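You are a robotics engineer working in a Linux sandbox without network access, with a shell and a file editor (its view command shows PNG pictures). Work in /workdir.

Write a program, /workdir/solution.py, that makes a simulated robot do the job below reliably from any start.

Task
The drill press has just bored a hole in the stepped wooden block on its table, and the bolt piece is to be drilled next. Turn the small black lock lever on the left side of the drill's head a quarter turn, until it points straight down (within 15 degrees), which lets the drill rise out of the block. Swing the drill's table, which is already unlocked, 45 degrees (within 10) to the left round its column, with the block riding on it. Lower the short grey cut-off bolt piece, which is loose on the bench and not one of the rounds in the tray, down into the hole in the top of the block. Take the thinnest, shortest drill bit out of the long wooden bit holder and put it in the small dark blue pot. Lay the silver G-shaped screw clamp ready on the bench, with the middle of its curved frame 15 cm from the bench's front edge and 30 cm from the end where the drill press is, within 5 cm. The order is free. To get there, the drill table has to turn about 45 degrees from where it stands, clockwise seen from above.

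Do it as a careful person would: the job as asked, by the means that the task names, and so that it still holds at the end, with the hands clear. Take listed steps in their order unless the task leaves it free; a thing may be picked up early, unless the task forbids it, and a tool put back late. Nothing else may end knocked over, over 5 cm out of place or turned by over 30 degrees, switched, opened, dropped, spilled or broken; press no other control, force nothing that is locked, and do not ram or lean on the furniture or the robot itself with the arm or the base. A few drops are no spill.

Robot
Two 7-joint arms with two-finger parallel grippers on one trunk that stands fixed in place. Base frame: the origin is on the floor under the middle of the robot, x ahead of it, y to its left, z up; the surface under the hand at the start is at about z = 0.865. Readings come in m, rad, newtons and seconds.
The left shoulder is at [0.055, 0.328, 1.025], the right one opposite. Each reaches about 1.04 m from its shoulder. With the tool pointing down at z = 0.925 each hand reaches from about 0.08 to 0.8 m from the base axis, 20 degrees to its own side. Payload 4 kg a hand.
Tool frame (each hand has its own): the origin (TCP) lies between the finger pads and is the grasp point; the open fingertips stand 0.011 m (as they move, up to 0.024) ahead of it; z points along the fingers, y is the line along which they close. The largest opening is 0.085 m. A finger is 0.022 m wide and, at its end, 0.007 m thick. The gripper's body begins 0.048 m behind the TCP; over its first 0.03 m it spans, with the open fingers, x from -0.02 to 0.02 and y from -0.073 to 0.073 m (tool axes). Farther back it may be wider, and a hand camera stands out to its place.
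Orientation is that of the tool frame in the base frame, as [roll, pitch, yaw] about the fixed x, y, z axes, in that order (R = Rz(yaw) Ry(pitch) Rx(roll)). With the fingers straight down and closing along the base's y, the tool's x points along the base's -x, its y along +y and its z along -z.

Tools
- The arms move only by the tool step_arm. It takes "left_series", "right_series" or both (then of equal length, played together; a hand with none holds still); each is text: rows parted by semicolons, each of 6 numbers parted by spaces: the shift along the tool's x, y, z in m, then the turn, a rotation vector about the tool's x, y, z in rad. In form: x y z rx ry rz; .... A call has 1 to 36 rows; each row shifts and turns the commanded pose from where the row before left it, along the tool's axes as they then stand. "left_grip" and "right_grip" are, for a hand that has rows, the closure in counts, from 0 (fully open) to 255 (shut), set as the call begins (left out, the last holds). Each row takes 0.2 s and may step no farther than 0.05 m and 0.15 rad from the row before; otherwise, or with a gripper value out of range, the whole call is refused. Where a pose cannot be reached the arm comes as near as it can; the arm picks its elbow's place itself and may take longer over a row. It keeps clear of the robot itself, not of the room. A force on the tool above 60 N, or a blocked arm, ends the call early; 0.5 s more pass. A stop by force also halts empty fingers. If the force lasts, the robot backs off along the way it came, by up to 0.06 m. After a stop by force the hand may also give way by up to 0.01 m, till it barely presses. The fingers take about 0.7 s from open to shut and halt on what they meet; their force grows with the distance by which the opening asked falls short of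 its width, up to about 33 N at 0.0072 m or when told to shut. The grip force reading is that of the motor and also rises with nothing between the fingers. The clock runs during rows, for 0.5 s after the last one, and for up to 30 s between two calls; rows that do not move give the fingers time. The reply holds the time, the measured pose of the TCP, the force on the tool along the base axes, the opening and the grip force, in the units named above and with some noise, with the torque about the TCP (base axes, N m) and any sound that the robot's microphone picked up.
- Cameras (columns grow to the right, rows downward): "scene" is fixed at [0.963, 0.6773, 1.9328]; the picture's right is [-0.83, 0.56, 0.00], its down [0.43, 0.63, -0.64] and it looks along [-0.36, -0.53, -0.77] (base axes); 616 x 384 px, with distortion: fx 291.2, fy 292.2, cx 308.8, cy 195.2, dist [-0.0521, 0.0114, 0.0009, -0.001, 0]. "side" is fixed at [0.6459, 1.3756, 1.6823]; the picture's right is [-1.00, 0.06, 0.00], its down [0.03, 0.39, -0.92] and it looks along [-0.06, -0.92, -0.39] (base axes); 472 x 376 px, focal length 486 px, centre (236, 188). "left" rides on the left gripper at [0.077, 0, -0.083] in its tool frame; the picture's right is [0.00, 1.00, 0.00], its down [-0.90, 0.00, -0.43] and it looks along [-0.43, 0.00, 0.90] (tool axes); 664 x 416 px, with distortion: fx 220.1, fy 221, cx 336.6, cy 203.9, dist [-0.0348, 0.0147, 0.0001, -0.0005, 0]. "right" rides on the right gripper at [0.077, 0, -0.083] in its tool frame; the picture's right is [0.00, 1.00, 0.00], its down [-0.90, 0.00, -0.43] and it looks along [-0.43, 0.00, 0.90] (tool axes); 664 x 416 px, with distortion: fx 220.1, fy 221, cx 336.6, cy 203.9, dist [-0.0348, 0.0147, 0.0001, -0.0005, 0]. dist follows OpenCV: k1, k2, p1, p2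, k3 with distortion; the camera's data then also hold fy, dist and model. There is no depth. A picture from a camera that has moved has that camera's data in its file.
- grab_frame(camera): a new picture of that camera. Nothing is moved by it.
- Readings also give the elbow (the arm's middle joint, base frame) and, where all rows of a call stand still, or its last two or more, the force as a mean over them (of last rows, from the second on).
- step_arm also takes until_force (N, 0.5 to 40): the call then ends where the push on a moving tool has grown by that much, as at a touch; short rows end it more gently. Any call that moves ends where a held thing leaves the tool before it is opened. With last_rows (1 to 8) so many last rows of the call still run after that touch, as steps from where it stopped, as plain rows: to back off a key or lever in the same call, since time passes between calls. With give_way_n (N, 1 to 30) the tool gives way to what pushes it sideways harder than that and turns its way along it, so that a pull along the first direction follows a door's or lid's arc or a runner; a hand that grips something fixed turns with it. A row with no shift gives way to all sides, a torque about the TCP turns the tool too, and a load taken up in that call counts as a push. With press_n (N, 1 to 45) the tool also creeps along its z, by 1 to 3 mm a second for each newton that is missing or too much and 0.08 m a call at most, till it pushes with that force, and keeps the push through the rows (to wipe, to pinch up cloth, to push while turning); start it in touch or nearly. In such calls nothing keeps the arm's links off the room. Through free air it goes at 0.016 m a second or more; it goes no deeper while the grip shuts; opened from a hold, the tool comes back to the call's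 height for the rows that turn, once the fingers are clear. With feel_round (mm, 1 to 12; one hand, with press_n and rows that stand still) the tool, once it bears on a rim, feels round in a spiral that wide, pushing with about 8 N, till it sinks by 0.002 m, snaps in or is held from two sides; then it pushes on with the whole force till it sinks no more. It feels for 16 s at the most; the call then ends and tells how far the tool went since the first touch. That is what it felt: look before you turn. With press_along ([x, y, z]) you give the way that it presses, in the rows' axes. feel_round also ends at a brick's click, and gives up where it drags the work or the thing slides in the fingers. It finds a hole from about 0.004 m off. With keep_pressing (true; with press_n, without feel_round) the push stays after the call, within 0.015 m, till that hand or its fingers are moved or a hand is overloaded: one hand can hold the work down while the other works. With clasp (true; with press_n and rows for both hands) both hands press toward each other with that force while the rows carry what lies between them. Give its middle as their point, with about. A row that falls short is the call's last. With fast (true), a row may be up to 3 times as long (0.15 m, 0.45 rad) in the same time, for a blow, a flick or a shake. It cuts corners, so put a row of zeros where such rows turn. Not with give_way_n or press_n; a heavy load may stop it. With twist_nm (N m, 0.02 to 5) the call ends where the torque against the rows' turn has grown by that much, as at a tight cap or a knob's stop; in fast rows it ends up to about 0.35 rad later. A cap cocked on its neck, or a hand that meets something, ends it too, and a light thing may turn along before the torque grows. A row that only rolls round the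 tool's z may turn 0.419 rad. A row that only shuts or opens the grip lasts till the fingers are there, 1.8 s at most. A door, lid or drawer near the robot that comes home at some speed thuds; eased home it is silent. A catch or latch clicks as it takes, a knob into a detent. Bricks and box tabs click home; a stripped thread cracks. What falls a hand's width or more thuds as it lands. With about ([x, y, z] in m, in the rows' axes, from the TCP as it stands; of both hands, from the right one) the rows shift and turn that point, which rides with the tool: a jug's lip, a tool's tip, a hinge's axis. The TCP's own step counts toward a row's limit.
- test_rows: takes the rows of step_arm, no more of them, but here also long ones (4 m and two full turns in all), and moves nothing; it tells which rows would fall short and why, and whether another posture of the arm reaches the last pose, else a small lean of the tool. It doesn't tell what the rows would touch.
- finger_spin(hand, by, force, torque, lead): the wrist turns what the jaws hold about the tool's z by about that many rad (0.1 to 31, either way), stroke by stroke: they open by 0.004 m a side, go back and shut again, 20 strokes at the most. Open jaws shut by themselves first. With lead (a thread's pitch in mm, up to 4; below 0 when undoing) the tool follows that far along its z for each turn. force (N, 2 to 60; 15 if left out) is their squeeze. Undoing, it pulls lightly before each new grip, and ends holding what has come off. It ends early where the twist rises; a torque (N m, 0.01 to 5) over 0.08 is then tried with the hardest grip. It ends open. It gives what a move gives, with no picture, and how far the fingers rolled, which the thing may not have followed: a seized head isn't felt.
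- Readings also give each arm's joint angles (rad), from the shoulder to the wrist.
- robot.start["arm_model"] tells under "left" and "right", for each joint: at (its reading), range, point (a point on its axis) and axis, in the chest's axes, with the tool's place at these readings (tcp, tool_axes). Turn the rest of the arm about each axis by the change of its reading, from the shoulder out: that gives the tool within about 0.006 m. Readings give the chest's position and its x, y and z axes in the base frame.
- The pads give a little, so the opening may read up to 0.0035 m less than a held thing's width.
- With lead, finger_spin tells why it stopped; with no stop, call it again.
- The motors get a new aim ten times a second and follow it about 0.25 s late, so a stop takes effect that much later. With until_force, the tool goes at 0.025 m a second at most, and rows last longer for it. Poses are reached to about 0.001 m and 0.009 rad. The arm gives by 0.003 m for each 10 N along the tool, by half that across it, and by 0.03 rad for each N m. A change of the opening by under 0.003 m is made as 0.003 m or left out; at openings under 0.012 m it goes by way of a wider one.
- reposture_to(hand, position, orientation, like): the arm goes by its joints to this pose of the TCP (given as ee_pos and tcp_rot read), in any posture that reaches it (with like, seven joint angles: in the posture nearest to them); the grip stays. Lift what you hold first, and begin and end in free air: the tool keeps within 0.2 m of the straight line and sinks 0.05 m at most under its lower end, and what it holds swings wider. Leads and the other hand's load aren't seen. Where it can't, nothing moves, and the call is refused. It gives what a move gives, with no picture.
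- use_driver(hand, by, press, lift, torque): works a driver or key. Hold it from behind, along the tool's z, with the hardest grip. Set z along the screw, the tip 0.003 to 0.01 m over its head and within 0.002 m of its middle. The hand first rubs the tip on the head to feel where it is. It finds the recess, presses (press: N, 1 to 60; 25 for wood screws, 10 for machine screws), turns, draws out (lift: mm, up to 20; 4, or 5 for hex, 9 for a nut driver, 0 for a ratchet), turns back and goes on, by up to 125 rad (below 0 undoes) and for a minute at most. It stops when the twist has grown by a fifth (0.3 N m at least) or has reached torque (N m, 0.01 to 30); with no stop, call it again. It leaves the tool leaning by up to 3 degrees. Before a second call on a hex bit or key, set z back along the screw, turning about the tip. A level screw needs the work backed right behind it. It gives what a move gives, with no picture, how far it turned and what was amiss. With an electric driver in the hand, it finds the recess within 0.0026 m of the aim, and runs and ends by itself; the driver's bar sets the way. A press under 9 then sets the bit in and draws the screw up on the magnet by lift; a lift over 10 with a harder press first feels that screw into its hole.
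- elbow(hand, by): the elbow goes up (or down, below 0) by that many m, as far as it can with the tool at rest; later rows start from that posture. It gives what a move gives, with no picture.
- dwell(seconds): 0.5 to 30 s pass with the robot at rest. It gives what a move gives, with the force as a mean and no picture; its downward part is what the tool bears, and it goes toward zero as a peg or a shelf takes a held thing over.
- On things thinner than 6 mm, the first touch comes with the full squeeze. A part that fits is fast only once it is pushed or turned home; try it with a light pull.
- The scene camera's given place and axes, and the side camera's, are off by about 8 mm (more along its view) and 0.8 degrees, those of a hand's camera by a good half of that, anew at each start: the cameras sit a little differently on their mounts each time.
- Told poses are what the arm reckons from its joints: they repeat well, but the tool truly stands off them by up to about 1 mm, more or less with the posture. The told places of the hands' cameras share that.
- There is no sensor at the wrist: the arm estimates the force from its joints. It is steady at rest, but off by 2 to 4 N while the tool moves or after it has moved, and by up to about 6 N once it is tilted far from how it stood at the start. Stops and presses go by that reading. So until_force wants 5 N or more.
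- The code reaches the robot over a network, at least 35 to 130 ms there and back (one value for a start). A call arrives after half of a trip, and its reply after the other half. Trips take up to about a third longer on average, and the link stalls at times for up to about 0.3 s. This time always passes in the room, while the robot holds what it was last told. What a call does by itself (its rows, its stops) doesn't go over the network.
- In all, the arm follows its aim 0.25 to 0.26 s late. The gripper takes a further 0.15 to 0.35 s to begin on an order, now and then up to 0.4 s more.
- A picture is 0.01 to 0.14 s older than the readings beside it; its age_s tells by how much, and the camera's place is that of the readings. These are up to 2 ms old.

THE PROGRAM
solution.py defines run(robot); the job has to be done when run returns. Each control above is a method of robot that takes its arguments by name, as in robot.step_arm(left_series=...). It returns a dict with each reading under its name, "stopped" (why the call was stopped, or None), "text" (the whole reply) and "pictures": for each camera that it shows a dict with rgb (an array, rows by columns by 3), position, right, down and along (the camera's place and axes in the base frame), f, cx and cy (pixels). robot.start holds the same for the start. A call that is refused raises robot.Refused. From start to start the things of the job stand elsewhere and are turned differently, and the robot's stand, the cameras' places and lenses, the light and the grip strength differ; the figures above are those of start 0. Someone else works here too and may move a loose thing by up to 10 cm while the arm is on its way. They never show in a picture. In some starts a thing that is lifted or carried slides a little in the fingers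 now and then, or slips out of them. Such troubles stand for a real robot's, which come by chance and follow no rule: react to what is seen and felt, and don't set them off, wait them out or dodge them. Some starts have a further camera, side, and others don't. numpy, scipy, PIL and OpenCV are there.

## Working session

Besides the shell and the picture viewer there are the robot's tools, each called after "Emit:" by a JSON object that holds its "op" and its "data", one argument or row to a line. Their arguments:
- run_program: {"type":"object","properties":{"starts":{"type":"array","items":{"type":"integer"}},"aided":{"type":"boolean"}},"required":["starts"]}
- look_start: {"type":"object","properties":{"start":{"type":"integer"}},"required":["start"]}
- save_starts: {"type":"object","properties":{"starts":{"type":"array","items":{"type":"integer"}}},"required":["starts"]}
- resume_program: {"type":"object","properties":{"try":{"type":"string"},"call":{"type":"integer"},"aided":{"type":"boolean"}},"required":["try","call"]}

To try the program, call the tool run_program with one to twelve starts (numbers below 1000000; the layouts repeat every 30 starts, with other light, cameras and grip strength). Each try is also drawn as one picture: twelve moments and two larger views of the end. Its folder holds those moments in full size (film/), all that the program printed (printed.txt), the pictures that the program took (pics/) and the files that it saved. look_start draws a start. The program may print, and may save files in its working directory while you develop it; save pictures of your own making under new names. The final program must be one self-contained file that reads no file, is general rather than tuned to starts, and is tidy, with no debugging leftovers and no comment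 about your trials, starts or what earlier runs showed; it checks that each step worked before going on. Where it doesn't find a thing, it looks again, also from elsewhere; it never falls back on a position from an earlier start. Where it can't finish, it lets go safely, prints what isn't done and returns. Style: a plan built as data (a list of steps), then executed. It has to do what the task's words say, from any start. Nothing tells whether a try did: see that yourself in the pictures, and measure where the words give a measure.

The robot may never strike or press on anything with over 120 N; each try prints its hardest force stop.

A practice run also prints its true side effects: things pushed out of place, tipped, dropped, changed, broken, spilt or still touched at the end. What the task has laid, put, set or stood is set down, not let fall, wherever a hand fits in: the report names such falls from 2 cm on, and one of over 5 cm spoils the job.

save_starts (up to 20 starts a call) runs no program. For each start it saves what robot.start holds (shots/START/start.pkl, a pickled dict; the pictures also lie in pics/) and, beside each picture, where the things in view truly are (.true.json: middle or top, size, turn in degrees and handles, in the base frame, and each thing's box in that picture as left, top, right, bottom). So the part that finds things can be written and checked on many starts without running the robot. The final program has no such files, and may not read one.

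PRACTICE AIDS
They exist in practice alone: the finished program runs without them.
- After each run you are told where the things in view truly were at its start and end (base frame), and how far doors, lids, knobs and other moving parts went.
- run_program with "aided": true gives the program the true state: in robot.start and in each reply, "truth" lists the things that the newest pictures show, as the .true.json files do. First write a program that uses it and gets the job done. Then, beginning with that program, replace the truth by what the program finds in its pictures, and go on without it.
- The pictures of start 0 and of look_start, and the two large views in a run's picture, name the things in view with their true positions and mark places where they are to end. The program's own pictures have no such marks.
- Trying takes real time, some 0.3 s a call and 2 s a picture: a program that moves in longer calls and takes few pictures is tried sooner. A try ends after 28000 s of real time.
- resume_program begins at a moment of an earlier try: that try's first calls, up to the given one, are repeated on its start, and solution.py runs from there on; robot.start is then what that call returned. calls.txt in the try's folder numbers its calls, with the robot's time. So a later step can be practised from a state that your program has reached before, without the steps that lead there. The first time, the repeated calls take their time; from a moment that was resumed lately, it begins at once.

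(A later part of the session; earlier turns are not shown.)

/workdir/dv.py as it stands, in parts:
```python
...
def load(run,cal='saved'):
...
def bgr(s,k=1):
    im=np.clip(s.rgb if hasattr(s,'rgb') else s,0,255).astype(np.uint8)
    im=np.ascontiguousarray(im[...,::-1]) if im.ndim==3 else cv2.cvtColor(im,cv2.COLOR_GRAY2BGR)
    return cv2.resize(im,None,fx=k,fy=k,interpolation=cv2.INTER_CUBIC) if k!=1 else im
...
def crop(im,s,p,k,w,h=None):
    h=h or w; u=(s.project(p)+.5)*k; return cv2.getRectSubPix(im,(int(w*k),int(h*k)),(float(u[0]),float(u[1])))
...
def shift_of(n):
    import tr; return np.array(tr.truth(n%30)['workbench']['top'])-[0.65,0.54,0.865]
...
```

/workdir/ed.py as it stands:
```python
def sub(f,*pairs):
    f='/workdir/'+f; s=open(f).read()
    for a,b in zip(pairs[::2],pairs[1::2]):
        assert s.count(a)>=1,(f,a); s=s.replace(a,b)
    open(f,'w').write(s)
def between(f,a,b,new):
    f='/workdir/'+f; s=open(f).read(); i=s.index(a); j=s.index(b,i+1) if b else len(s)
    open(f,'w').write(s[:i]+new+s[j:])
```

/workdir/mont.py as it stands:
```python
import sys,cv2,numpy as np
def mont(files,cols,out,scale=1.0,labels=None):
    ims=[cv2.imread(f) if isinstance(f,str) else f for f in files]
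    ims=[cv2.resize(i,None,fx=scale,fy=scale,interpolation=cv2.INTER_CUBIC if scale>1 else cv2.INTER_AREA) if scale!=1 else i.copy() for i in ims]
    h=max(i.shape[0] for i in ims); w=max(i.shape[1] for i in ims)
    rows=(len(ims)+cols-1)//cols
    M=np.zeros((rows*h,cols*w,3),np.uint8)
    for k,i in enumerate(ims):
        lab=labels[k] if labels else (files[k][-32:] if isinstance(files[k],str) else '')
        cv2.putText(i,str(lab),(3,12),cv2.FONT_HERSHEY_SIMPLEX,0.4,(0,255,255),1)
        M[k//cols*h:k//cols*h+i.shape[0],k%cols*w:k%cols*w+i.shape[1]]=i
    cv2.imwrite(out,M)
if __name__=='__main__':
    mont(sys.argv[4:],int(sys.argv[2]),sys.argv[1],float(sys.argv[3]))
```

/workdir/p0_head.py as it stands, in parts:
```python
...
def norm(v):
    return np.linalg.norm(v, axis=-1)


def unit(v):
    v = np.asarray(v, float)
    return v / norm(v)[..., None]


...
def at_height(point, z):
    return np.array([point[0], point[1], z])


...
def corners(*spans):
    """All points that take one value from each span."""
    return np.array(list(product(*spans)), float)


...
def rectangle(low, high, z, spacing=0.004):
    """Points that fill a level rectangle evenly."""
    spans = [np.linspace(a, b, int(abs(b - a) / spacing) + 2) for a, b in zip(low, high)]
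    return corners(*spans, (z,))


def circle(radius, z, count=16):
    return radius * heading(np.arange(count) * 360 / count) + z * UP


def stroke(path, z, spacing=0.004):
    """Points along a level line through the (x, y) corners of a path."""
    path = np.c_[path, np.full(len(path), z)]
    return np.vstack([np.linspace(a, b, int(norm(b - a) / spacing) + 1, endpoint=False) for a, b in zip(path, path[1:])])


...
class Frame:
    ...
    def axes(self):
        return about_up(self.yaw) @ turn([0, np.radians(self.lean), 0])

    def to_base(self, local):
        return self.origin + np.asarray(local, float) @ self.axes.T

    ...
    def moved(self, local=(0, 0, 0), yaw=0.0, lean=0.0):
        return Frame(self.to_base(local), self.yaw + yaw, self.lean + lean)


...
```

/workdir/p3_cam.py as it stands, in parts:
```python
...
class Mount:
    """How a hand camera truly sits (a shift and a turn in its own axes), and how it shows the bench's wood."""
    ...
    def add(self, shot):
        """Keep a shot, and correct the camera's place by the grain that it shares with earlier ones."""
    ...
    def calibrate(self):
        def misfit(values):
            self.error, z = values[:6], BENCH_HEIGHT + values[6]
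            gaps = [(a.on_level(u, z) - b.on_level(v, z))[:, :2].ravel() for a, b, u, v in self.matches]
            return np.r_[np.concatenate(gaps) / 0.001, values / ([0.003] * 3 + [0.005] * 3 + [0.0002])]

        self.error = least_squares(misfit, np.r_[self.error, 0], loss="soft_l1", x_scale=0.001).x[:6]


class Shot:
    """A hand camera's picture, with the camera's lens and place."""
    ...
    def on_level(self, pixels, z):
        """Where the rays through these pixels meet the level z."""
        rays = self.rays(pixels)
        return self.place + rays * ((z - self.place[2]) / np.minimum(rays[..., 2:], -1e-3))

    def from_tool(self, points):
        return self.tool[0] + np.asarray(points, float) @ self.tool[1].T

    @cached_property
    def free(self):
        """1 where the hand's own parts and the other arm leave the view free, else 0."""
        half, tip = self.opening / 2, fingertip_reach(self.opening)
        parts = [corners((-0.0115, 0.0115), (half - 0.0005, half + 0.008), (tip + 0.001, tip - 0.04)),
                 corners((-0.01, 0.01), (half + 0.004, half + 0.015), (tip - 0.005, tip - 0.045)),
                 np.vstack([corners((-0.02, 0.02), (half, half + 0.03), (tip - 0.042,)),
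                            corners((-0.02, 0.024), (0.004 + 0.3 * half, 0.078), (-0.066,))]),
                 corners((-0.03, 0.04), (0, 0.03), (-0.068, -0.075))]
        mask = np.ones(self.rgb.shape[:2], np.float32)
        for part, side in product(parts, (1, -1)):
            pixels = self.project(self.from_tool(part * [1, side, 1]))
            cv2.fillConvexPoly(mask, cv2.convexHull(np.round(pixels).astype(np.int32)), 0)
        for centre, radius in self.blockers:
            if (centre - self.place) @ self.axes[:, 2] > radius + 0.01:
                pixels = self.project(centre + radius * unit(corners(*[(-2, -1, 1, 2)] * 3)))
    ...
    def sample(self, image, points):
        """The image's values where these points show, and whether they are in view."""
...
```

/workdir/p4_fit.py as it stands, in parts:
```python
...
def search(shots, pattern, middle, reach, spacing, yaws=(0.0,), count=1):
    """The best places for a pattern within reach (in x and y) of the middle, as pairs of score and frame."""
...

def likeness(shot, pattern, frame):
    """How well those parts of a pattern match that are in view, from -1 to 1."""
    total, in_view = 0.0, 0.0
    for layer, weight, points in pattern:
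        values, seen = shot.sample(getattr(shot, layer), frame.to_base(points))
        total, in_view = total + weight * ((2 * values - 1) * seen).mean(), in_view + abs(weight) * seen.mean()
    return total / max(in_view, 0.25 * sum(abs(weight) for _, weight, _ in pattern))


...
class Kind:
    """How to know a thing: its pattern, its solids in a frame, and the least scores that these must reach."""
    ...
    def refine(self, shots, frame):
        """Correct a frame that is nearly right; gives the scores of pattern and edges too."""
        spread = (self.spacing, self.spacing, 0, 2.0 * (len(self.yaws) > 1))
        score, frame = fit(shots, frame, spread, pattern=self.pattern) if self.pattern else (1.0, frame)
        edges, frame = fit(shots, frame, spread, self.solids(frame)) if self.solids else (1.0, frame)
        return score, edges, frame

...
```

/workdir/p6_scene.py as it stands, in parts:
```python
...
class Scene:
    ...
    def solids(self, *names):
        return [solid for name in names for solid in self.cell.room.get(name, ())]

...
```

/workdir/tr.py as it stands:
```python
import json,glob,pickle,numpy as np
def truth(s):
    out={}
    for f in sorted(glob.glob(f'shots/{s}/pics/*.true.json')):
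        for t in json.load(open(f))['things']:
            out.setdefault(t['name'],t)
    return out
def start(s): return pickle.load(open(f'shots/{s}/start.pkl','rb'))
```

View /workdir/v/a.png

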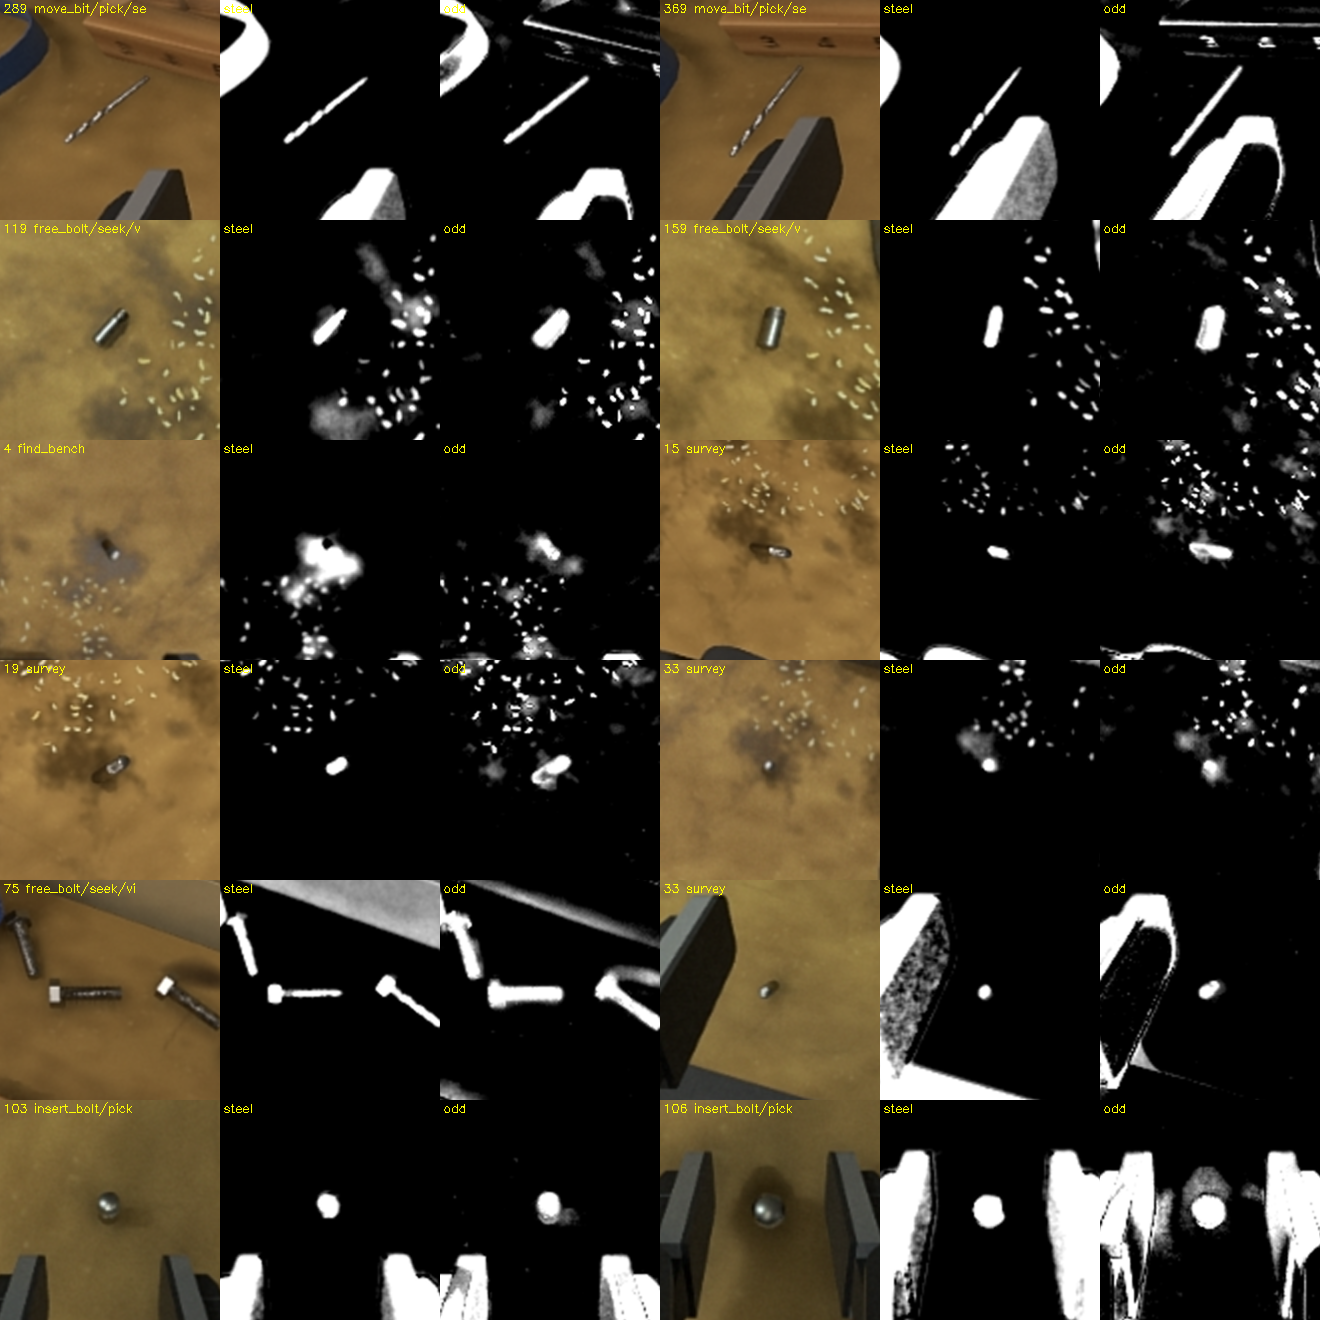

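```bash
cd /workdir && python - <<'E'
from ed import *
sub('p3_cam.py','''    @cached_property
    def edges(self):''','''    @cached_property
    def odd(self):
        """How much a pixel stands out from its surroundings, in brightness or by lack of colour, from 0 to 1."""
        change = np.log((self.rgb + 6) / (cv2.medianBlur(self.rgb.astype(np.uint8), 35) + np.float32(6)))
        return np.clip(1.7 * np.abs(change.mean(2)) + 3 * np.maximum(change[..., 2] - change[..., 0], 0) - 0.4, 0, 1)

    @cached_property
    def edges(self):''')
sub('p4_fit.py','''def likeness(''','''def silhouette(shots, solid):
    """How well a rod stands out in the shots while nothing close round it does, 1 at most."""
    radius, half = solid.rounding, (solid.high[2] - solid.low[2]) / 2
    middle, axis = solid.frame.to_base((0, 0, solid.low[2] + half)), solid.frame.axes[:, 2]
    total, weights = 0.0, 1e-6
    for shot in shots:
        sight, distance = unit(middle - shot.place), norm(middle - shot.place)
        side = unit(np.cross(axis, sight) + 1e-9)
        plane = np.array([np.cross(sight, side), side, sight])
        reach = half * abs(axis @ plane[0]) + radius * abs(axis @ sight)
        x, y = np.array([reach, radius]) + 0.001 + 2.5 * distance / shot.focal[0]
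        inside, seen = shot.sample(shot.odd, middle + corners(np.linspace(-0.8, 0.8, 9) * reach, (-0.4 * radius, 0.4 * radius), (0,)) @ plane)
        around, open_ = shot.sample(shot.odd, middle + stroke([(x, y), (-x, y), (-x, -y), (x, -y), (x, y)], 0, 0.001) @ plane)
        weight = seen.all() * open_.mean() / distance ** 2
        total, weights = total + weight * (inside.mean() - 2 * (open_ * around ** 2).mean()), weights + weight
    return total / weights


def likeness(''')
E
cat > t19.py <<'E'
from dv import *
import tr
def lying(r,L): return lambda f:[rod(f.moved((0,0,r),lean=90),r,-L/2,L/2)]
def lpat(r,L):
    x,y=L/2+0.005,r+0.005
    return [("odd",1,rectangle((-L/2+0.002,-0.4*r),(L/2-0.002,0.4*r),r,0.002)),("odd",-1,stroke([(x,y),(-x,y),(-x,-y),(x,-y),(x,y)],r,0.002)),("odd",-0.3,rectangle((x-0.001,-r/2),(x+0.002,r/2),r)),("odd",-0.3,rectangle((-x-0.002,-r/2),(-x+0.001,r/2),r))]
LB=Kind(lpat(BOLT_RADIUS,BOLT_LENGTH),lying(BOLT_RADIUS,BOLT_LENGTH),0,0,0.002,range(0,180,12))
LT=Kind(lpat(BIT_RADIUS,BIT_LENGTH),lying(BIT_RADIUS,BIT_LENGTH),0,0,0.0012,range(0,180,4))
SB=Kind([("steel", 1.5, circle(0.002, BOLT_LENGTH, 6)),("odd", 1.5, np.vstack([circle(0.002, z, 6) for z in(0.012,BOLT_LENGTH)])), ("steel", -1, circle(0.010, BOLT_LENGTH)),
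             ("odd", -1.5, circle(0.011, BOLT_LENGTH)),("odd", -1, circle(0.018, BOLT_LENGTH)), ("odd", -0.5, circle(0.012, 0))],BOLT.solids,0,0,0.002)
def cands(K,shots,mid,reach,count):
    out=[]
    for rank,(c,f) in enumerate(search(shots,K.pattern,at_height(mid,0.865),np.broadcast_to(reach,2),K.spacing,K.yaws,count)):
        p,e,f=K.refine(shots,f); out.append((rank,p,e,silhouette(shots,K.solids(f)[0]),f))
    return out
if __name__=='__main__':
  for run in sys.argv[1:]:
    S=load(run); n=int(run.split('start')[1]); p=np.array(tr.truth(n%30)['cut-off bolt piece']['centre'])
    sur=[s for s in S if s.tag.split()[1].startswith(('find_bench','survey'))][:9]; mid=np.array([0.65,0.34,0])+shift_of(n)
    for nm,K in(('old',BOLT),('new',SB)):
        C=cands(K,sur,mid,(0.45,0.72),10); T=[c for c in C if norm((c[4].origin-p)[:2])<0.01]; F=sorted([c for c in C if norm((c[4].origin-p)[:2])>=0.01],key=lambda c:-sum(c[1:4]))
        print(run,nm,'T',['%d p%.2f e%.2f s%.2f'%c[:4] for c in T],'F',['p%.2f e%.2f s%.2f '%c[1:4]+str((c[4].origin-shift_of(n))[:2].round(2)) for c in F[:2]],flush=True)
E
export OMP_NUM_THREADS=1; python t19.py 015_start1 015_start2 015_start3 015_start4 015_start5 015_start6 009_start10 > /tmp/o1 & python t19.py 016_start0 016_start18 016_start26 016_start7 017_start23 017_start3 017_start7 009_start17 > /tmp/o2; wait; cat /tmp/o1 /tmp/o2
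```

```text
015_start1 old T ['0 p0.94 e0.51 s0.80'] F ['p0.62 e0.37 s0.45 [0.98 0.74]', 'p0.66 e0.29 s0.43 [0.51 0.13]']
015_start1 new T ['0 p0.89 e0.51 s0.80'] F ['p0.51 e0.58 s0.40 [0.83 0.81]', 'p0.58 e0.37 s0.46 [0.98 0.74]']
015_start2 old T ['0 p0.83 e0.53 s0.78'] F ['p0.70 e0.38 s0.71 [0.51 0.13]', 'p0.61 e0.39 s0.50 [0.98 0.74]']
015_start2 new T ['0 p0.82 e0.53 s0.78'] F ['p0.69 e0.38 s0.72 [0.51 0.13]', 'p0.61 e0.38 s0.50 [0.98 0.74]']
015_start3 old T ['0 p0.80 e0.52 s0.79'] F ['p0.71 e0.32 s0.60 [0.51 0.13]', 'p0.72 e0.32 s0.45 [0.51 0.21]']
015_start3 new T ['0 p0.77 e0.52 s0.79'] F ['p0.66 e0.32 s0.60 [0.51 0.13]', 'p0.49 e0.59 s0.38 [0.83 0.81]']
015_start4 old T ['0 p0.85 e0.59 s0.64'] F ['p0.57 e0.32 s0.54 [0.98 0.74]', 'p0.70 e0.32 s0.41 [0.51 0.13]']
015_start4 new T ['0 p0.71 e0.59 s0.64'] F ['p0.49 e0.59 s0.39 [0.83 0.81]', 'p0.52 e0.33 s0.54 [0.98 0.74]']
015_start5 old T ['3 p0.70 e0.49 s0.65'] F ['p0.60 e0.35 s0.62 [1.05 0.25]', 'p0.64 e0.31 s0.57 [0.51 0.13]']
015_start5 new T ['0 p0.68 e0.49 s0.65'] F ['p0.57 e0.36 s0.62 [1.05 0.25]', 'p0.50 e0.57 s0.42 [0.83 0.81]']
015_start6 old T ['0 p0.89 e0.54 s0.82'] F ['p0.72 e0.35 s0.64 [0.51 0.13]', 'p0.61 e0.39 s0.53 [0.98 0.74]']
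015_start6 new T ['0 p0.88 e0.54 s0.82'] F ['p0.69 e0.35 s0.64 [0.51 0.13]', 'p0.53 e0.39 s0.53 [0.98 0.74]']
016_start0 old T ['0 p0.74 e0.46 s0.61'] F ['p0.64 e0.38 s0.55 [0.98 0.74]', 'p0.61 e0.30 s0.64 [0.51 0.07]']
016_start0 new T ['0 p0.66 e0.46 s0.61'] F ['p0.63 e0.30 s0.64 [0.51 0.07]', 'p0.62 e0.38 s0.55 [0.98 0.74]']
016_start18 old T ['0 p0.91 e0.51 s0.84'] F ['p0.77 e0.33 s0.65 [0.51 0.13]', 'p0.61 e0.35 s0.44 [0.97 0.74]']
016_start18 new T ['0 p0.83 e0.51 s0.84'] F ['p0.72 e0.32 s0.64 [0.51 0.13]', 'p0.53 e0.54 s0.42 [0.82 0.81]']
016_start26 old T ['0 p0.97 e0.50 s0.87'] F ['p0.74 e0.33 s0.52 [0.51 0.13]', 'p0.66 e0.35 s0.40 [0.51 0.2 ]']
016_start26 new T ['0 p0.92 e0.50 s0.87'] F ['p0.53 e0.42 s0.59 [1.   0.24]', 'p0.65 e0.33 s0.52 [0.51 0.13]']
016_start7 old T ['0 p0.87 e0.55 s0.85'] F ['p0.66 e0.31 s0.65 [0.51 0.13]', 'p0.59 e0.38 s0.51 [0.98 0.74]']
016_start7 new T ['0 p0.86 e0.55 s0.85'] F ['p0.66 e0.32 s0.80 [ 0.2  -0.37]', 'p0.63 e0.31 s0.65 [0.51 0.13]']
017_start23 old T ['0 p0.93 e0.56 s0.86'] F ['p0.68 e0.34 s0.54 [0.5  0.14]', 'p0.62 e0.34 s0.54 [0.98 0.74]']
017_start23 new T ['0 p0.89 e0.56 s0.86'] F ['p0.65 e0.34 s0.50 [0.49 0.13]', 'p0.49 e0.60 s0.39 [0.83 0.81]']
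017_start3 old T ['0 p0.79 e0.51 s0.77'] F ['p0.70 e0.34 s0.62 [0.51 0.13]', 'p0.63 e0.37 s0.50 [0.98 0.74]']
017_start3 new T ['0 p0.76 e0.50 s0.77'] F ['p0.64 e0.34 s0.63 [0.51 0.13]', 'p0.60 e0.37 s0.50 [0.98 0.74]']
017_start7 old T ['0 p0.87 e0.56 s0.85'] F ['p0.67 e0.32 s0.56 [0.51 0.13]', 'p0.62 e0.37 s0.47 [0.98 0.74]']
017_start7 new T ['0 p0.86 e0.55 s0.85'] F ['p0.66 e0.31 s0.81 [ 0.2  -0.37]', 'p0.64 e0.31 s0.56 [0.51 0.13]']Traceback (most recent call last):
  File "/workdir/t19.py", line 19, in <module>
    sur=[s for s in S if s.tag.split()[1].startswith(('find_bench','survey'))][:9]; mid=np.array([0.65,0.34,0])+shift_of(n)
                         ~~~~~~~~~~~~~^^^
IndexError: list index out of range
Traceback (most recent call last):
  File "/workdir/t19.py", line 19, in <module>
    sur=[s for s in S if s.tag.split()[1].startswith(('find_bench','survey'))][:9]; mid=np.array([0.65,0.34,0])+shift_of(n)
                         ~~~~~~~~~~~~~^^^
IndexError: list index out of range
```

```bash
cd /workdir && cat > t20.py <<'E'
from t19 import *
S=load('017_start3')
for s in S[:16]: print(s.hand,s.tag,(s.err*1000).round(1))
for h in HANDS: print('last',[ (s.err*1000).round(1) for s in S if s.hand==h][-1])
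for h in HANDS:
    s=[s for s in S[:9] if s.hand==h][-1]; s.mount.error=s.err
p=np.array([0.431,-0.237,0.865])
for K in (BOLT,SB):
  print([ '%d p%.2f e%.2f s%.2f '%c[:4]+str(c[4].origin[:2].round(3)) for c in cands(K,S[:9],np.array([0.65,0.29,0]),(0.45,0.72),10)])
E
python t20.py; sed -n 44,58p runs/017_start3/log.txt | cut -c1-200
```

```text
left 2 find_bench [0. 0. 0. 0. 0. 0.]
right 4 find_bench [0. 0. 0. 0. 0. 0.]
left 15 survey [ 0.1 -1.4  0.7  2.4 -5.9  9. ]
left 19 survey [-0.3 -0.6  4.6  2.8 -6.2  9.2]
left 23 survey [-0.5 -0.8  4.9  2.5 -6.1  8.5]
left 27 survey [-0.6 -0.8  5.   2.2 -6.   8.6]
right 33 survey [10.8  4.4 72.6  1.3  9.5  1.8]
right 37 survey [-2.3  4.1  0.8 -3.1  5.9  3.5]
right 41 survey [-2.2  4.   3.  -3.2  6.5  2.2]
left 47 turn_lever/see_head [-0.6 -0.8  5.   2.2 -6.   8.6]
left 51 turn_lever/see_head [-0.6 -0.8  5.   2.2 -6.   8.6]
left 67 turn_lever/see_head [-0.6 -0.8  5.   2.2 -6.   8.6]
left 71 turn_lever/see_head [-0.6 -0.8  5.   2.2 -6.   8.6]
left 75 free_bolt/seek/views_of [-0.6 -0.8  5.1  2.3 -5.9  8.6]
left 79 free_bolt/seek/views_of [-0.5 -0.7  5.1  2.6 -6.1  8.8]
left 83 free_bolt/seek/views_of [-0.5 -0.7  5.1  2.6 -6.1  8.8]
last [-0.6 -0.4  5.1  2.8 -6.1  9. ]
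last [ -3.2  -0.2   2.1 -13.4   8.5   4.3]
['0 p0.79 e0.51 s0.78 [ 0.431 -0.235]', '1 p0.67 e0.34 s0.59 [0.513 0.081]', '2 p0.67 e0.32 s0.42 [0.509 0.155]', '3 p0.63 e0.37 s0.50 [0.977 0.691]', '4 p0.64 e0.28 s-0.10 [0.843 0.693]', '5 p0.62 e0.28 s-0.10 [0.999 0.797]', '6 p0.60 e0.17 s0.00 [0.205 0.644]', '7 p0.67 e0.26 s-0.28 [0.994 0.348]', '8 p0.62 e0.22 s0.00 [1.022 0.312]', '9 p0.60 e0.30 s0.13 [ 0.205 -0.019]']
['0 p0.76 e0.51 s0.77 [ 0.431 -0.235]', '1 p0.62 e0.34 s0.59 [0.513 0.081]', '2 p0.60 e0.37 s0.50 [0.977 0.691]', '3 p0.57 e0.32 s0.42 [0.509 0.155]', '4 p0.58 e0.28 s0.32 [0.591 0.101]', '5 p0.56 e0.30 s0.47 [1.043 0.2  ]', '6 p0.57 e0.19 s0.00 [ 0.199 -0.418]', '7 p0.53 e0.38 s0.27 [1.046 0.43 ]', '8 p0.52 e0.37 s0.32 [0.869 0.442]', '9 p0.49 e0.60 s0.36 [0.829 0.759]']
[39 61s]   reach r 112 ways az -35 p 36 cost 0.8 q [-1.3 -0.6 -1.7  1.7  0.3  0.9 -1.3] cpu0.1
[41 62s] look survey
[41 62s]   fit 0.94 d=[ 7.2 -0.7  0. ] 0.8 cpu1.2
[41 62s]   note drill [ 0.7814 -0.3486  0.865 ] 0.1 0 err [0.4 1.4] now 0.0 cpu0.0
[41 62s]   note table [ 0.7814 -0.3486  0.865 ] 0.1 0 err [0.4 1.4] now 0.0 cpu0.0
[41 62s]   note head [ 0.6393 -0.2858  1.27  ] 0.1 0 true pivot [0.635, -0.312, 1.272] now 90.0 cpu0.0
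[41 62s]   note block [ 0.6514 -0.3488  1.033 ] 0.1 0 err [-0.6 12.2] true [ 0.652 -0.361  1.009] yaw -90.0 tilt None cpu0.0
[41 62s]   sightings holder n=9 0.22@[0.911 0.388] -0.06@[1.058 1.054] cpu2.9
[41 62s]   note holder [0.9112 0.3879 0.865 ] -0.2 0 err [1.2 1.9] true [0.91  0.386 0.903] yaw 30.0 tilt 180 cpu0.0
[41 62s]   sightings clamp n=9 0.08@[0.552 0.096] -0.08@[0.851 0.542] cpu1.3
[41 62s]   note clamp [0.5521 0.0961 0.865 ] -0.4 0 err [0.1 1.1] true [0.552 0.095 0.877] yaw -90.0 tilt 0 cpu0.0
[41 62s]   sightings pot n=9 0.14@[1.013 0.079] 0.13@[1.013 0.079] -0.03@[0.853 0.745] cpu1.9
[41 62s]   note pot [1.0127 0.0786 0.865 ] 0.0 0 err [-2.3  0.6] true [1.015 0.078 0.89 ] yaw 41.0 tilt 0 cpu0.0
[41 62s]   sightings bolt n=9 -0.11@[0.994 0.348] -0.13@[0.977 0.691] -0.13@[0.844 0.695] cpu1.8
[41 62s]   note bolt [0.9941 0.3481 0.865 ] 0.0 0 err [563.1 585.1] true [ 0.431 -0.237  0.878] yaw -132.0 tilt 0 cpu0.0
```

```bash
cd /workdir && cat > t20.py <<'E'
from t19 import *
def go():
    S=[]; mounts={h:Mount() for h in HANDS}
    with open('runs/017_start3/shots.pkl','rb') as f:
        for i in range(9):
            r=pickle.load(f); s=Shot(r[1],mounts[r[0]],(r[2],r[3]),r[4],r[5]); s.mount.add(s); S.append(s)
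            if r[0]=='right': print((s.mount.error*1000).round(1),len(s.mount.matches))
    print([ '%d p%.2f e%.2f s%.2f '%c[:4]+str(c[4].origin[:2].round(3)) for c in cands(BOLT,S,np.array([0.431,-0.237,0]),0.02,1)])
go()
E
python t20.py; python - <<'E'
from ed import *
sub('p3_cam.py','return np.r_[np.concatenate(gaps) / 0.001, values','return np.r_[np.arcsinh(np.concatenate(gaps) / 0.001), values','np.r_[self.error, 0], loss="soft_l1", x_scale=0.001)','np.r_[self.error, 0], x_scale=0.001)')
E
python t20.py
```

```text
[0. 0. 0. 0. 0. 0.] 0
[10.8  4.4 72.6  1.3  9.5  1.8] 1
[-2.3  4.1  0.8 -3.1  5.9  3.5] 3
[-2.2  4.   3.  -3.2  6.5  2.2] 6
['0 p0.60 e0.48 s0.49 [ 0.431 -0.236]']
[0. 0. 0. 0. 0. 0.] 0
[-2.4  3.9  1.6 -3.8  6.7  2. ] 1
[-2.2  3.5  1.3 -4.8  6.1  2.8] 3
[-2.1  3.7  2.4 -4.   6.2  2.1] 6
['0 p0.79 e0.52 s0.78 [ 0.431 -0.235]']
```

```bash
cd /workdir && cat > t21.py <<'E'
from t19 import *
res=[]
for run in sys.argv[2:]:
    S=load(run); V=[s for s in S if 'views_of' in s.tag]; seen=[]; T={}
    for a,b in zip(V[::2],V[1::2]):
        for s in(a,b): T.update({t['name']:t for t in (s.truth or {}).values()})
        mid=a.on_level(a.centre+[0,-23],0.885)
        if any(norm(mid-m)<0.05 for m in seen): continue
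        seen.append(mid)
        for nm,K,thing,lie in(('old',BOLT,'cut-off bolt piece',0),('new',SB,'cut-off bolt piece',0),('LB',LB,'cut-off bolt piece',1),('LT',LT,'3 mm drill bit',1)):
            t=T.get(thing)
            for c in cands(K,[a,b],mid,0.14,4):
                at=t and norm((c[4].origin-t['centre'])[:2])<0.02; ok=at and (abs(t['tilt']-90)<20)==lie
                res.append((nm,'T' if ok else 'other' if at else 'F',*c[:4],run,a.tag.split()[0],(c[4].origin-shift_of(int(run.split('start')[1])))[:2].round(2),((c[4].origin-t['centre'])[:2]*1000).round(1) if ok else '',c[4].yaw))
pickle.dump(res,open(sys.argv[1],'wb'))
E
export OMP_NUM_THREADS=1; python t21.py /tmp/r1 015_start1 015_start2 015_start3 015_start4 015_start5 015_start6 017_start26 & python t21.py /tmp/r2 016_start0 016_start18 016_start26 016_start7 017_start23 017_start3 017_start7 ; wait; cat > t22.py <<'E'
import pickle
R=pickle.load(open('/tmp/r1','rb'))+pickle.load(open('/tmp/r2','rb'))
for nm in('old','new','LB','LT'):
    for cl,sg,n in(('T',1,4),('other',-1,2),('F',-1,6)):
        L=sorted([r for r in R if r[0]==nm and r[1]==cl],key=lambda r:sg*sum(r[3:6]))
        for r in L[:n]: print(nm,cl,len(L),'%d p%.2f e%.2f s%.2f'%r[2:6],*r[6:10],'%.0f'%r[10])
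E
python t22.py
```

```text
old T 9 0 p0.91 e0.49 s0.79 017_start3 428 [ 0.43 -0.18] [0.4 2.4] 0
old T 9 0 p0.95 e0.57 s0.77 016_start0 75 [ 0.66 -0.18] [0.3 0.6] 0
old T 9 0 p0.96 e0.50 s0.85 016_start0 106 [ 0.5  -0.16] [-0.1  0.6] 0
old T 9 0 p1.00 e0.57 s0.87 017_start23 75 [ 0.28 -0.08] [ 0.2 -0.6] 0
old other 3 3 p0.84 e0.53 s0.88 017_start23 500 [ 0.5  -0.14]  0
old other 3 1 p0.66 e0.44 s0.56 017_start23 119 [ 0.49 -0.14]  0
old F 192 0 p0.96 e0.52 s0.78 017_start23 500 [ 0.3  -0.09]  0
old F 192 1 p0.91 e0.50 s0.80 017_start3 428 [ 0.3 -0.1]  0
old F 192 2 p0.84 e0.52 s0.81 017_start3 91 [1.03 0.46]  0
old F 192 0 p0.97 e0.37 s0.82 016_start18 142 [0.51 0.14]  0
old F 192 0 p0.80 e0.60 s0.69 015_start5 86 [0.76 0.3 ]  0
old F 192 0 p0.88 e0.44 s0.76 017_start26 210 [0.51 0.13]  0
new T 9 1 p0.80 e0.50 s0.82 017_start3 428 [ 0.43 -0.19] [0.1 1.9] 0
new T 9 0 p0.90 e0.57 s0.77 016_start0 75 [ 0.66 -0.18] [0.3 0.6] 0
new T 9 0 p0.93 e0.51 s0.85 016_start0 106 [ 0.5  -0.16] [-0.2  0.5] 0
new T 9 0 p0.93 e0.63 s0.84 016_start7 73 [0.46 0.12] [ 1.2 -0.4] 0
new other 4 3 p0.82 e0.53 s0.88 017_start23 500 [ 0.5  -0.14]  0
new other 4 0 p0.70 e0.44 s0.56 017_start23 119 [ 0.49 -0.14]  0
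new F 191 0 p0.91 e0.52 s0.78 017_start23 500 [ 0.3  -0.09]  0
new F 191 0 p0.86 e0.49 s0.81 017_start3 428 [ 0.3 -0.1]  0
new F 191 2 p0.81 e0.52 s0.82 017_start3 91 [1.03 0.46]  0
new F 191 0 p0.89 e0.40 s0.82 016_start0 261 [ 0.3 -0.1]  0
new F 191 0 p0.93 e0.35 s0.82 016_start18 142 [0.51 0.14]  0
new F 191 0 p0.86 e0.44 s0.76 017_start26 210 [0.51 0.13]  0
LB T 3 0 p0.92 e0.50 s0.84 015_start2 135 [ 0.29 -0.12] [1.4 1. ] 64
LB T 3 0 p0.99 e0.54 s0.92 017_start23 119 [ 0.5  -0.15] [ 1.  -2.2] 165
LB T 3 0 p1.00 e0.59 s0.98 017_start23 145 [ 0.5  -0.14] [ 1.2 -0.9] 166
LB other 8 0 p0.88 e0.38 s0.73 017_start3 428 [ 0.43 -0.19]  164
LB other 8 2 p0.71 e0.31 s0.51 016_start0 75 [ 0.66 -0.18]  167
LB F 193 0 p0.89 e0.52 s0.78 015_start6 92 [0.75 0.87]  83
LB F 193 0 p0.92 e0.53 s0.74 015_start5 86 [0.71 0.39]  20
LB F 193 1 p0.74 e0.70 s0.75 015_start1 113 [ 0.74 -0.05]  82
LB F 193 2 p0.78 e0.55 s0.84 015_start5 86 [0.76 0.29]  93
LB F 193 0 p0.83 e0.48 s0.78 017_start3 75 [1.03 0.47]  36
LB F 193 0 p0.77 e0.46 s0.83 017_start23 414 [1.04 0.35]  74
LT other 2 2 p0.59 e0.49 s-0.11 017_start3 257 [0.9  0.44]  88
LT other 2 2 p0.59 e0.38 s-0.10 016_start18 195 [0.64 0.12]  70
LT F 202 1 p0.67 e0.66 s0.82 015_start4 134 [ 1.05 -0.02]  35
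LT F 202 0 p0.78 e0.64 s0.70 015_start5 86 [0.7 0.3]  170
LT F 202 2 p0.65 e0.63 s0.73 015_start2 101 [ 1.   -0.05]  39
LT F 202 1 p0.61 e0.66 s0.73 015_start1 113 [ 0.94 -0.14]  58
LT F 202 1 p0.80 e0.57 s0.62 017_start3 91 [1.05 0.48]  40
LT F 202 3 p0.61 e0.65 s0.73 015_start4 134 [ 1.02 -0.04]  30
```

```bash
cd /workdir && cat > t23.py <<'E'
from dv import *
ims=[];labs=[]
for run in('016_start0','016_start18','017_start7','017_start26'):
    S=load(run); T={}
    for s in S:
        T.update(s.truth or {})
        if 'insert_bolt/see_table' in s.tag: p=np.array([*T['holding block bore']['top'][:2],1.033]); ims.append(crop(bgr(s,3),s,p,3,75)); labs.append(run[4:]+' bolt')
for run in('016_start0','016_start18','017_start7','017_start26','017_start23'):
    S=load(run); T={}
    for s in S:
        T.update(s.truth or {})
        if 'move_bit/views_of' in s.tag: p=np.array([*T['dip pot']['centre'][:2],0.905]); ims.append(crop(bgr(s,3),s,p,3,75)); labs.append(run[4:]+' in')
for run in('017_start7','017_start26','017_start23'):
    S=load(run); T={}
    for s in S:
        T.update(s.truth or {})
        if s.tag.endswith(' move_bit'): p=np.array([*T['dip pot']['centre'][:2],0.905]); ims.append(crop(bgr(s,1.5),s,p,1.5,150)); labs.append(run[4:]+' '+s.tag)
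mont(ims,7,'v/a.png',1,labs)
E
python t23.py;  sed -n '/put the bit/,/lay the clamp/p' runs/017_start26/log.txt | grep -B14 "5 ways" | grep -v HELD| cut -c1-170
```

```text
[171 310s] REFUSED reposture_to it found no way there; nothing moved
[172 314s] repo l [0.8195 0.1562 1.3095] F [ 1.  -0.1  4.6] w 0.0029 f38   
[174 314s] REFUSED reposture_to it found no way there; nothing moved
[175 314s] REFUSED reposture_to it found no way there; nothing moved
[175 314s]   reposture REPOSTURE left cpu1.3
[176 318s] step l [0.957  0.085  1.0253] F [0.1 0.  1.4] w 0.0029 f39   
[178 319s] step l [0.9585 0.0866 1.0231] F [2.4 0.3 3.8] w 0.0029 f39   
[179 319s]   reach l 5 ways az -47 p 37 cost 26.1 q [ 0.3  1.2  0.7  0.4  1.9 -0.9 -1.9] cpu3.9
```

View /workdir/v/a.png

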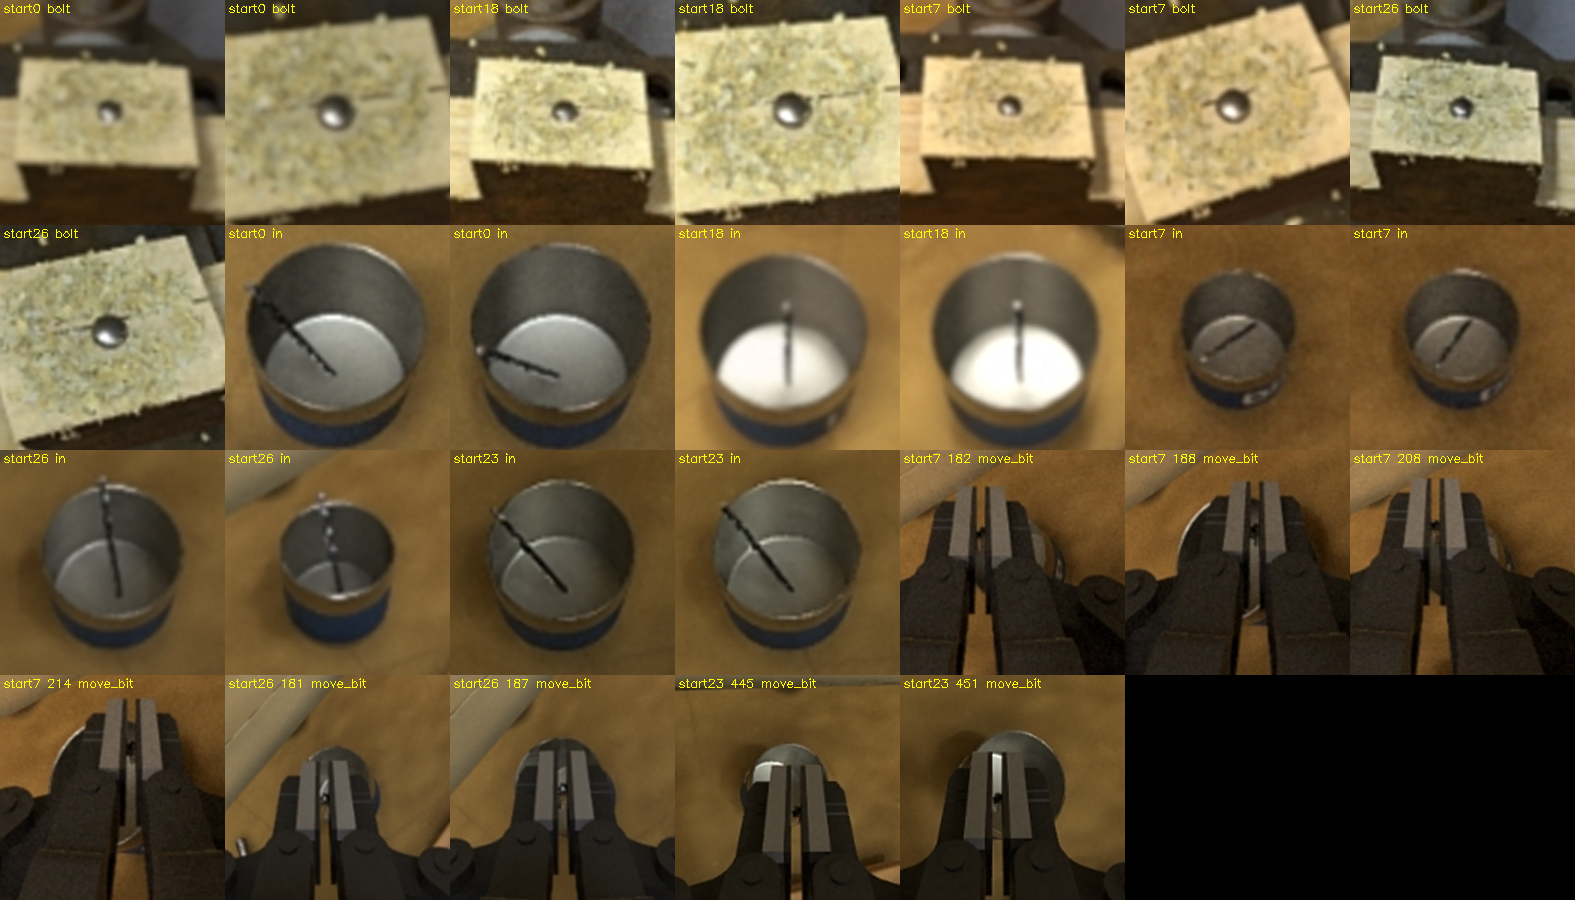

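```bash
cd /workdir && for f in runs/01[5-7]*/log.txt; do echo -n "$f: "; grep "repo \|REFUSED" $f | awk '{ if ($3=="REFUSED") printf "X "; else {for(i=1;i<=NF;i++) if($i=="w") printf "%s ",substr($(i+1),3,3)} }'; echo; done; sed -n '/put the bit/,/lay the clamp/p' runs/017_start26/log.txt | grep -B30 "5 ways" | grep -v "HELD\|fit\|look"| cut -c1-170; grep -n "^17[0-5]\|^ *17[0-5]" runs/017_start26/calls.txt | cut -c1-420
```

```text
runs/015_start1/log.txt: 085 085 000 000 085 085 025 025 
runs/015_start2/log.txt: 085 085 085 085 085 085 000 000 085 085 085 
runs/015_start3/log.txt: 085 085 085 085 085 085 000 000 085 085 085 
runs/015_start4/log.txt: 085 085 085 085 085 034 034 000 000 025 025 025 002 002 
runs/015_start5/log.txt: 085 085 000 000 085 085 085 
runs/015_start6/log.txt: 085 085 085 085 085 085 000 000 085 086 085 085 085 
runs/016_start0/log.txt: 085 085 085 036 085 085 
runs/016_start18/log.txt: 085 085 036 
runs/016_start26/log.txt: 085 085 085 084 084 
runs/016_start7/log.txt: 085 085 085 031 031 002 002 085 
runs/017_start23/log.txt: 085 085 085 085 085 047 
runs/017_start26/log.txt: 085 085 085 X X X X 002 X X 085 085 084 084 
runs/017_start3/log.txt: 085 085 085 036 024 024 084 084 
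runs/017_start7/log.txt: 085 085 085 085 085 X 002 X X 
[160 299s]   recheck ok cpu0.1
[160 299s]   note bit [0.91   0.2856 0.873 ] 0.3 0 err [ 0.  -0.4] true [0.91  0.286 0.903] yaw 30.0 tilt 180 cpu0.0
[161 301s] step l [0.9032 0.2942 0.9413] F [ 1.1 -0.1  3.2] w 0.0029 f40 {'left_grip': 255}  
[162 304s] step l [0.903  0.2947 0.9864] F [2.5 1.5 2. ] w 0.0029 f39   
[164 307s] step l [0.6637 0.3038 1.0676] F [ 1.3 -0.5  2.3] w 0.0029 f39   
[166 307s] REFUSED reposture_to it found no way there; nothing moved
[167 307s] REFUSED reposture_to it found no way there; nothing moved
[168 307s] REFUSED reposture_to it found no way there; nothing moved
[168 307s]   reposture REPOSTURE left cpu1.1
[169 310s] step l [0.6438 0.3051 1.1478] F [-0.2 -1.1  1.7] w 0.0029 f39   
[171 310s] REFUSED reposture_to it found no way there; nothing moved
[172 314s] repo l [0.8195 0.1562 1.3095] F [ 1.  -0.1  4.6] w 0.0029 f38   
[174 314s] REFUSED reposture_to it found no way there; nothing moved
[175 314s] REFUSED reposture_to it found no way there; nothing moved
[175 314s]   reposture REPOSTURE left cpu1.3
[176 318s] step l [0.957  0.085  1.0253] F [0.1 0.  1.4] w 0.0029 f39   
[178 319s] step l [0.9585 0.0866 1.0231] F [2.4 0.3 3.8] w 0.0029 f39   
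[179 319s]   reach l 5 ways az -47 p 37 cost 26.1 q [ 0.3  1.2  0.7  0.4  1.9 -0.9 -1.9] cpu3.9
170:170 318.0 s step_arm
171:171 318.1 s grab_frame
172:172 318.9 s step_arm
173:173 319.0 s grab_frame
174:174 320.1 s dwell
175:175 320.2 s grab_frame
```

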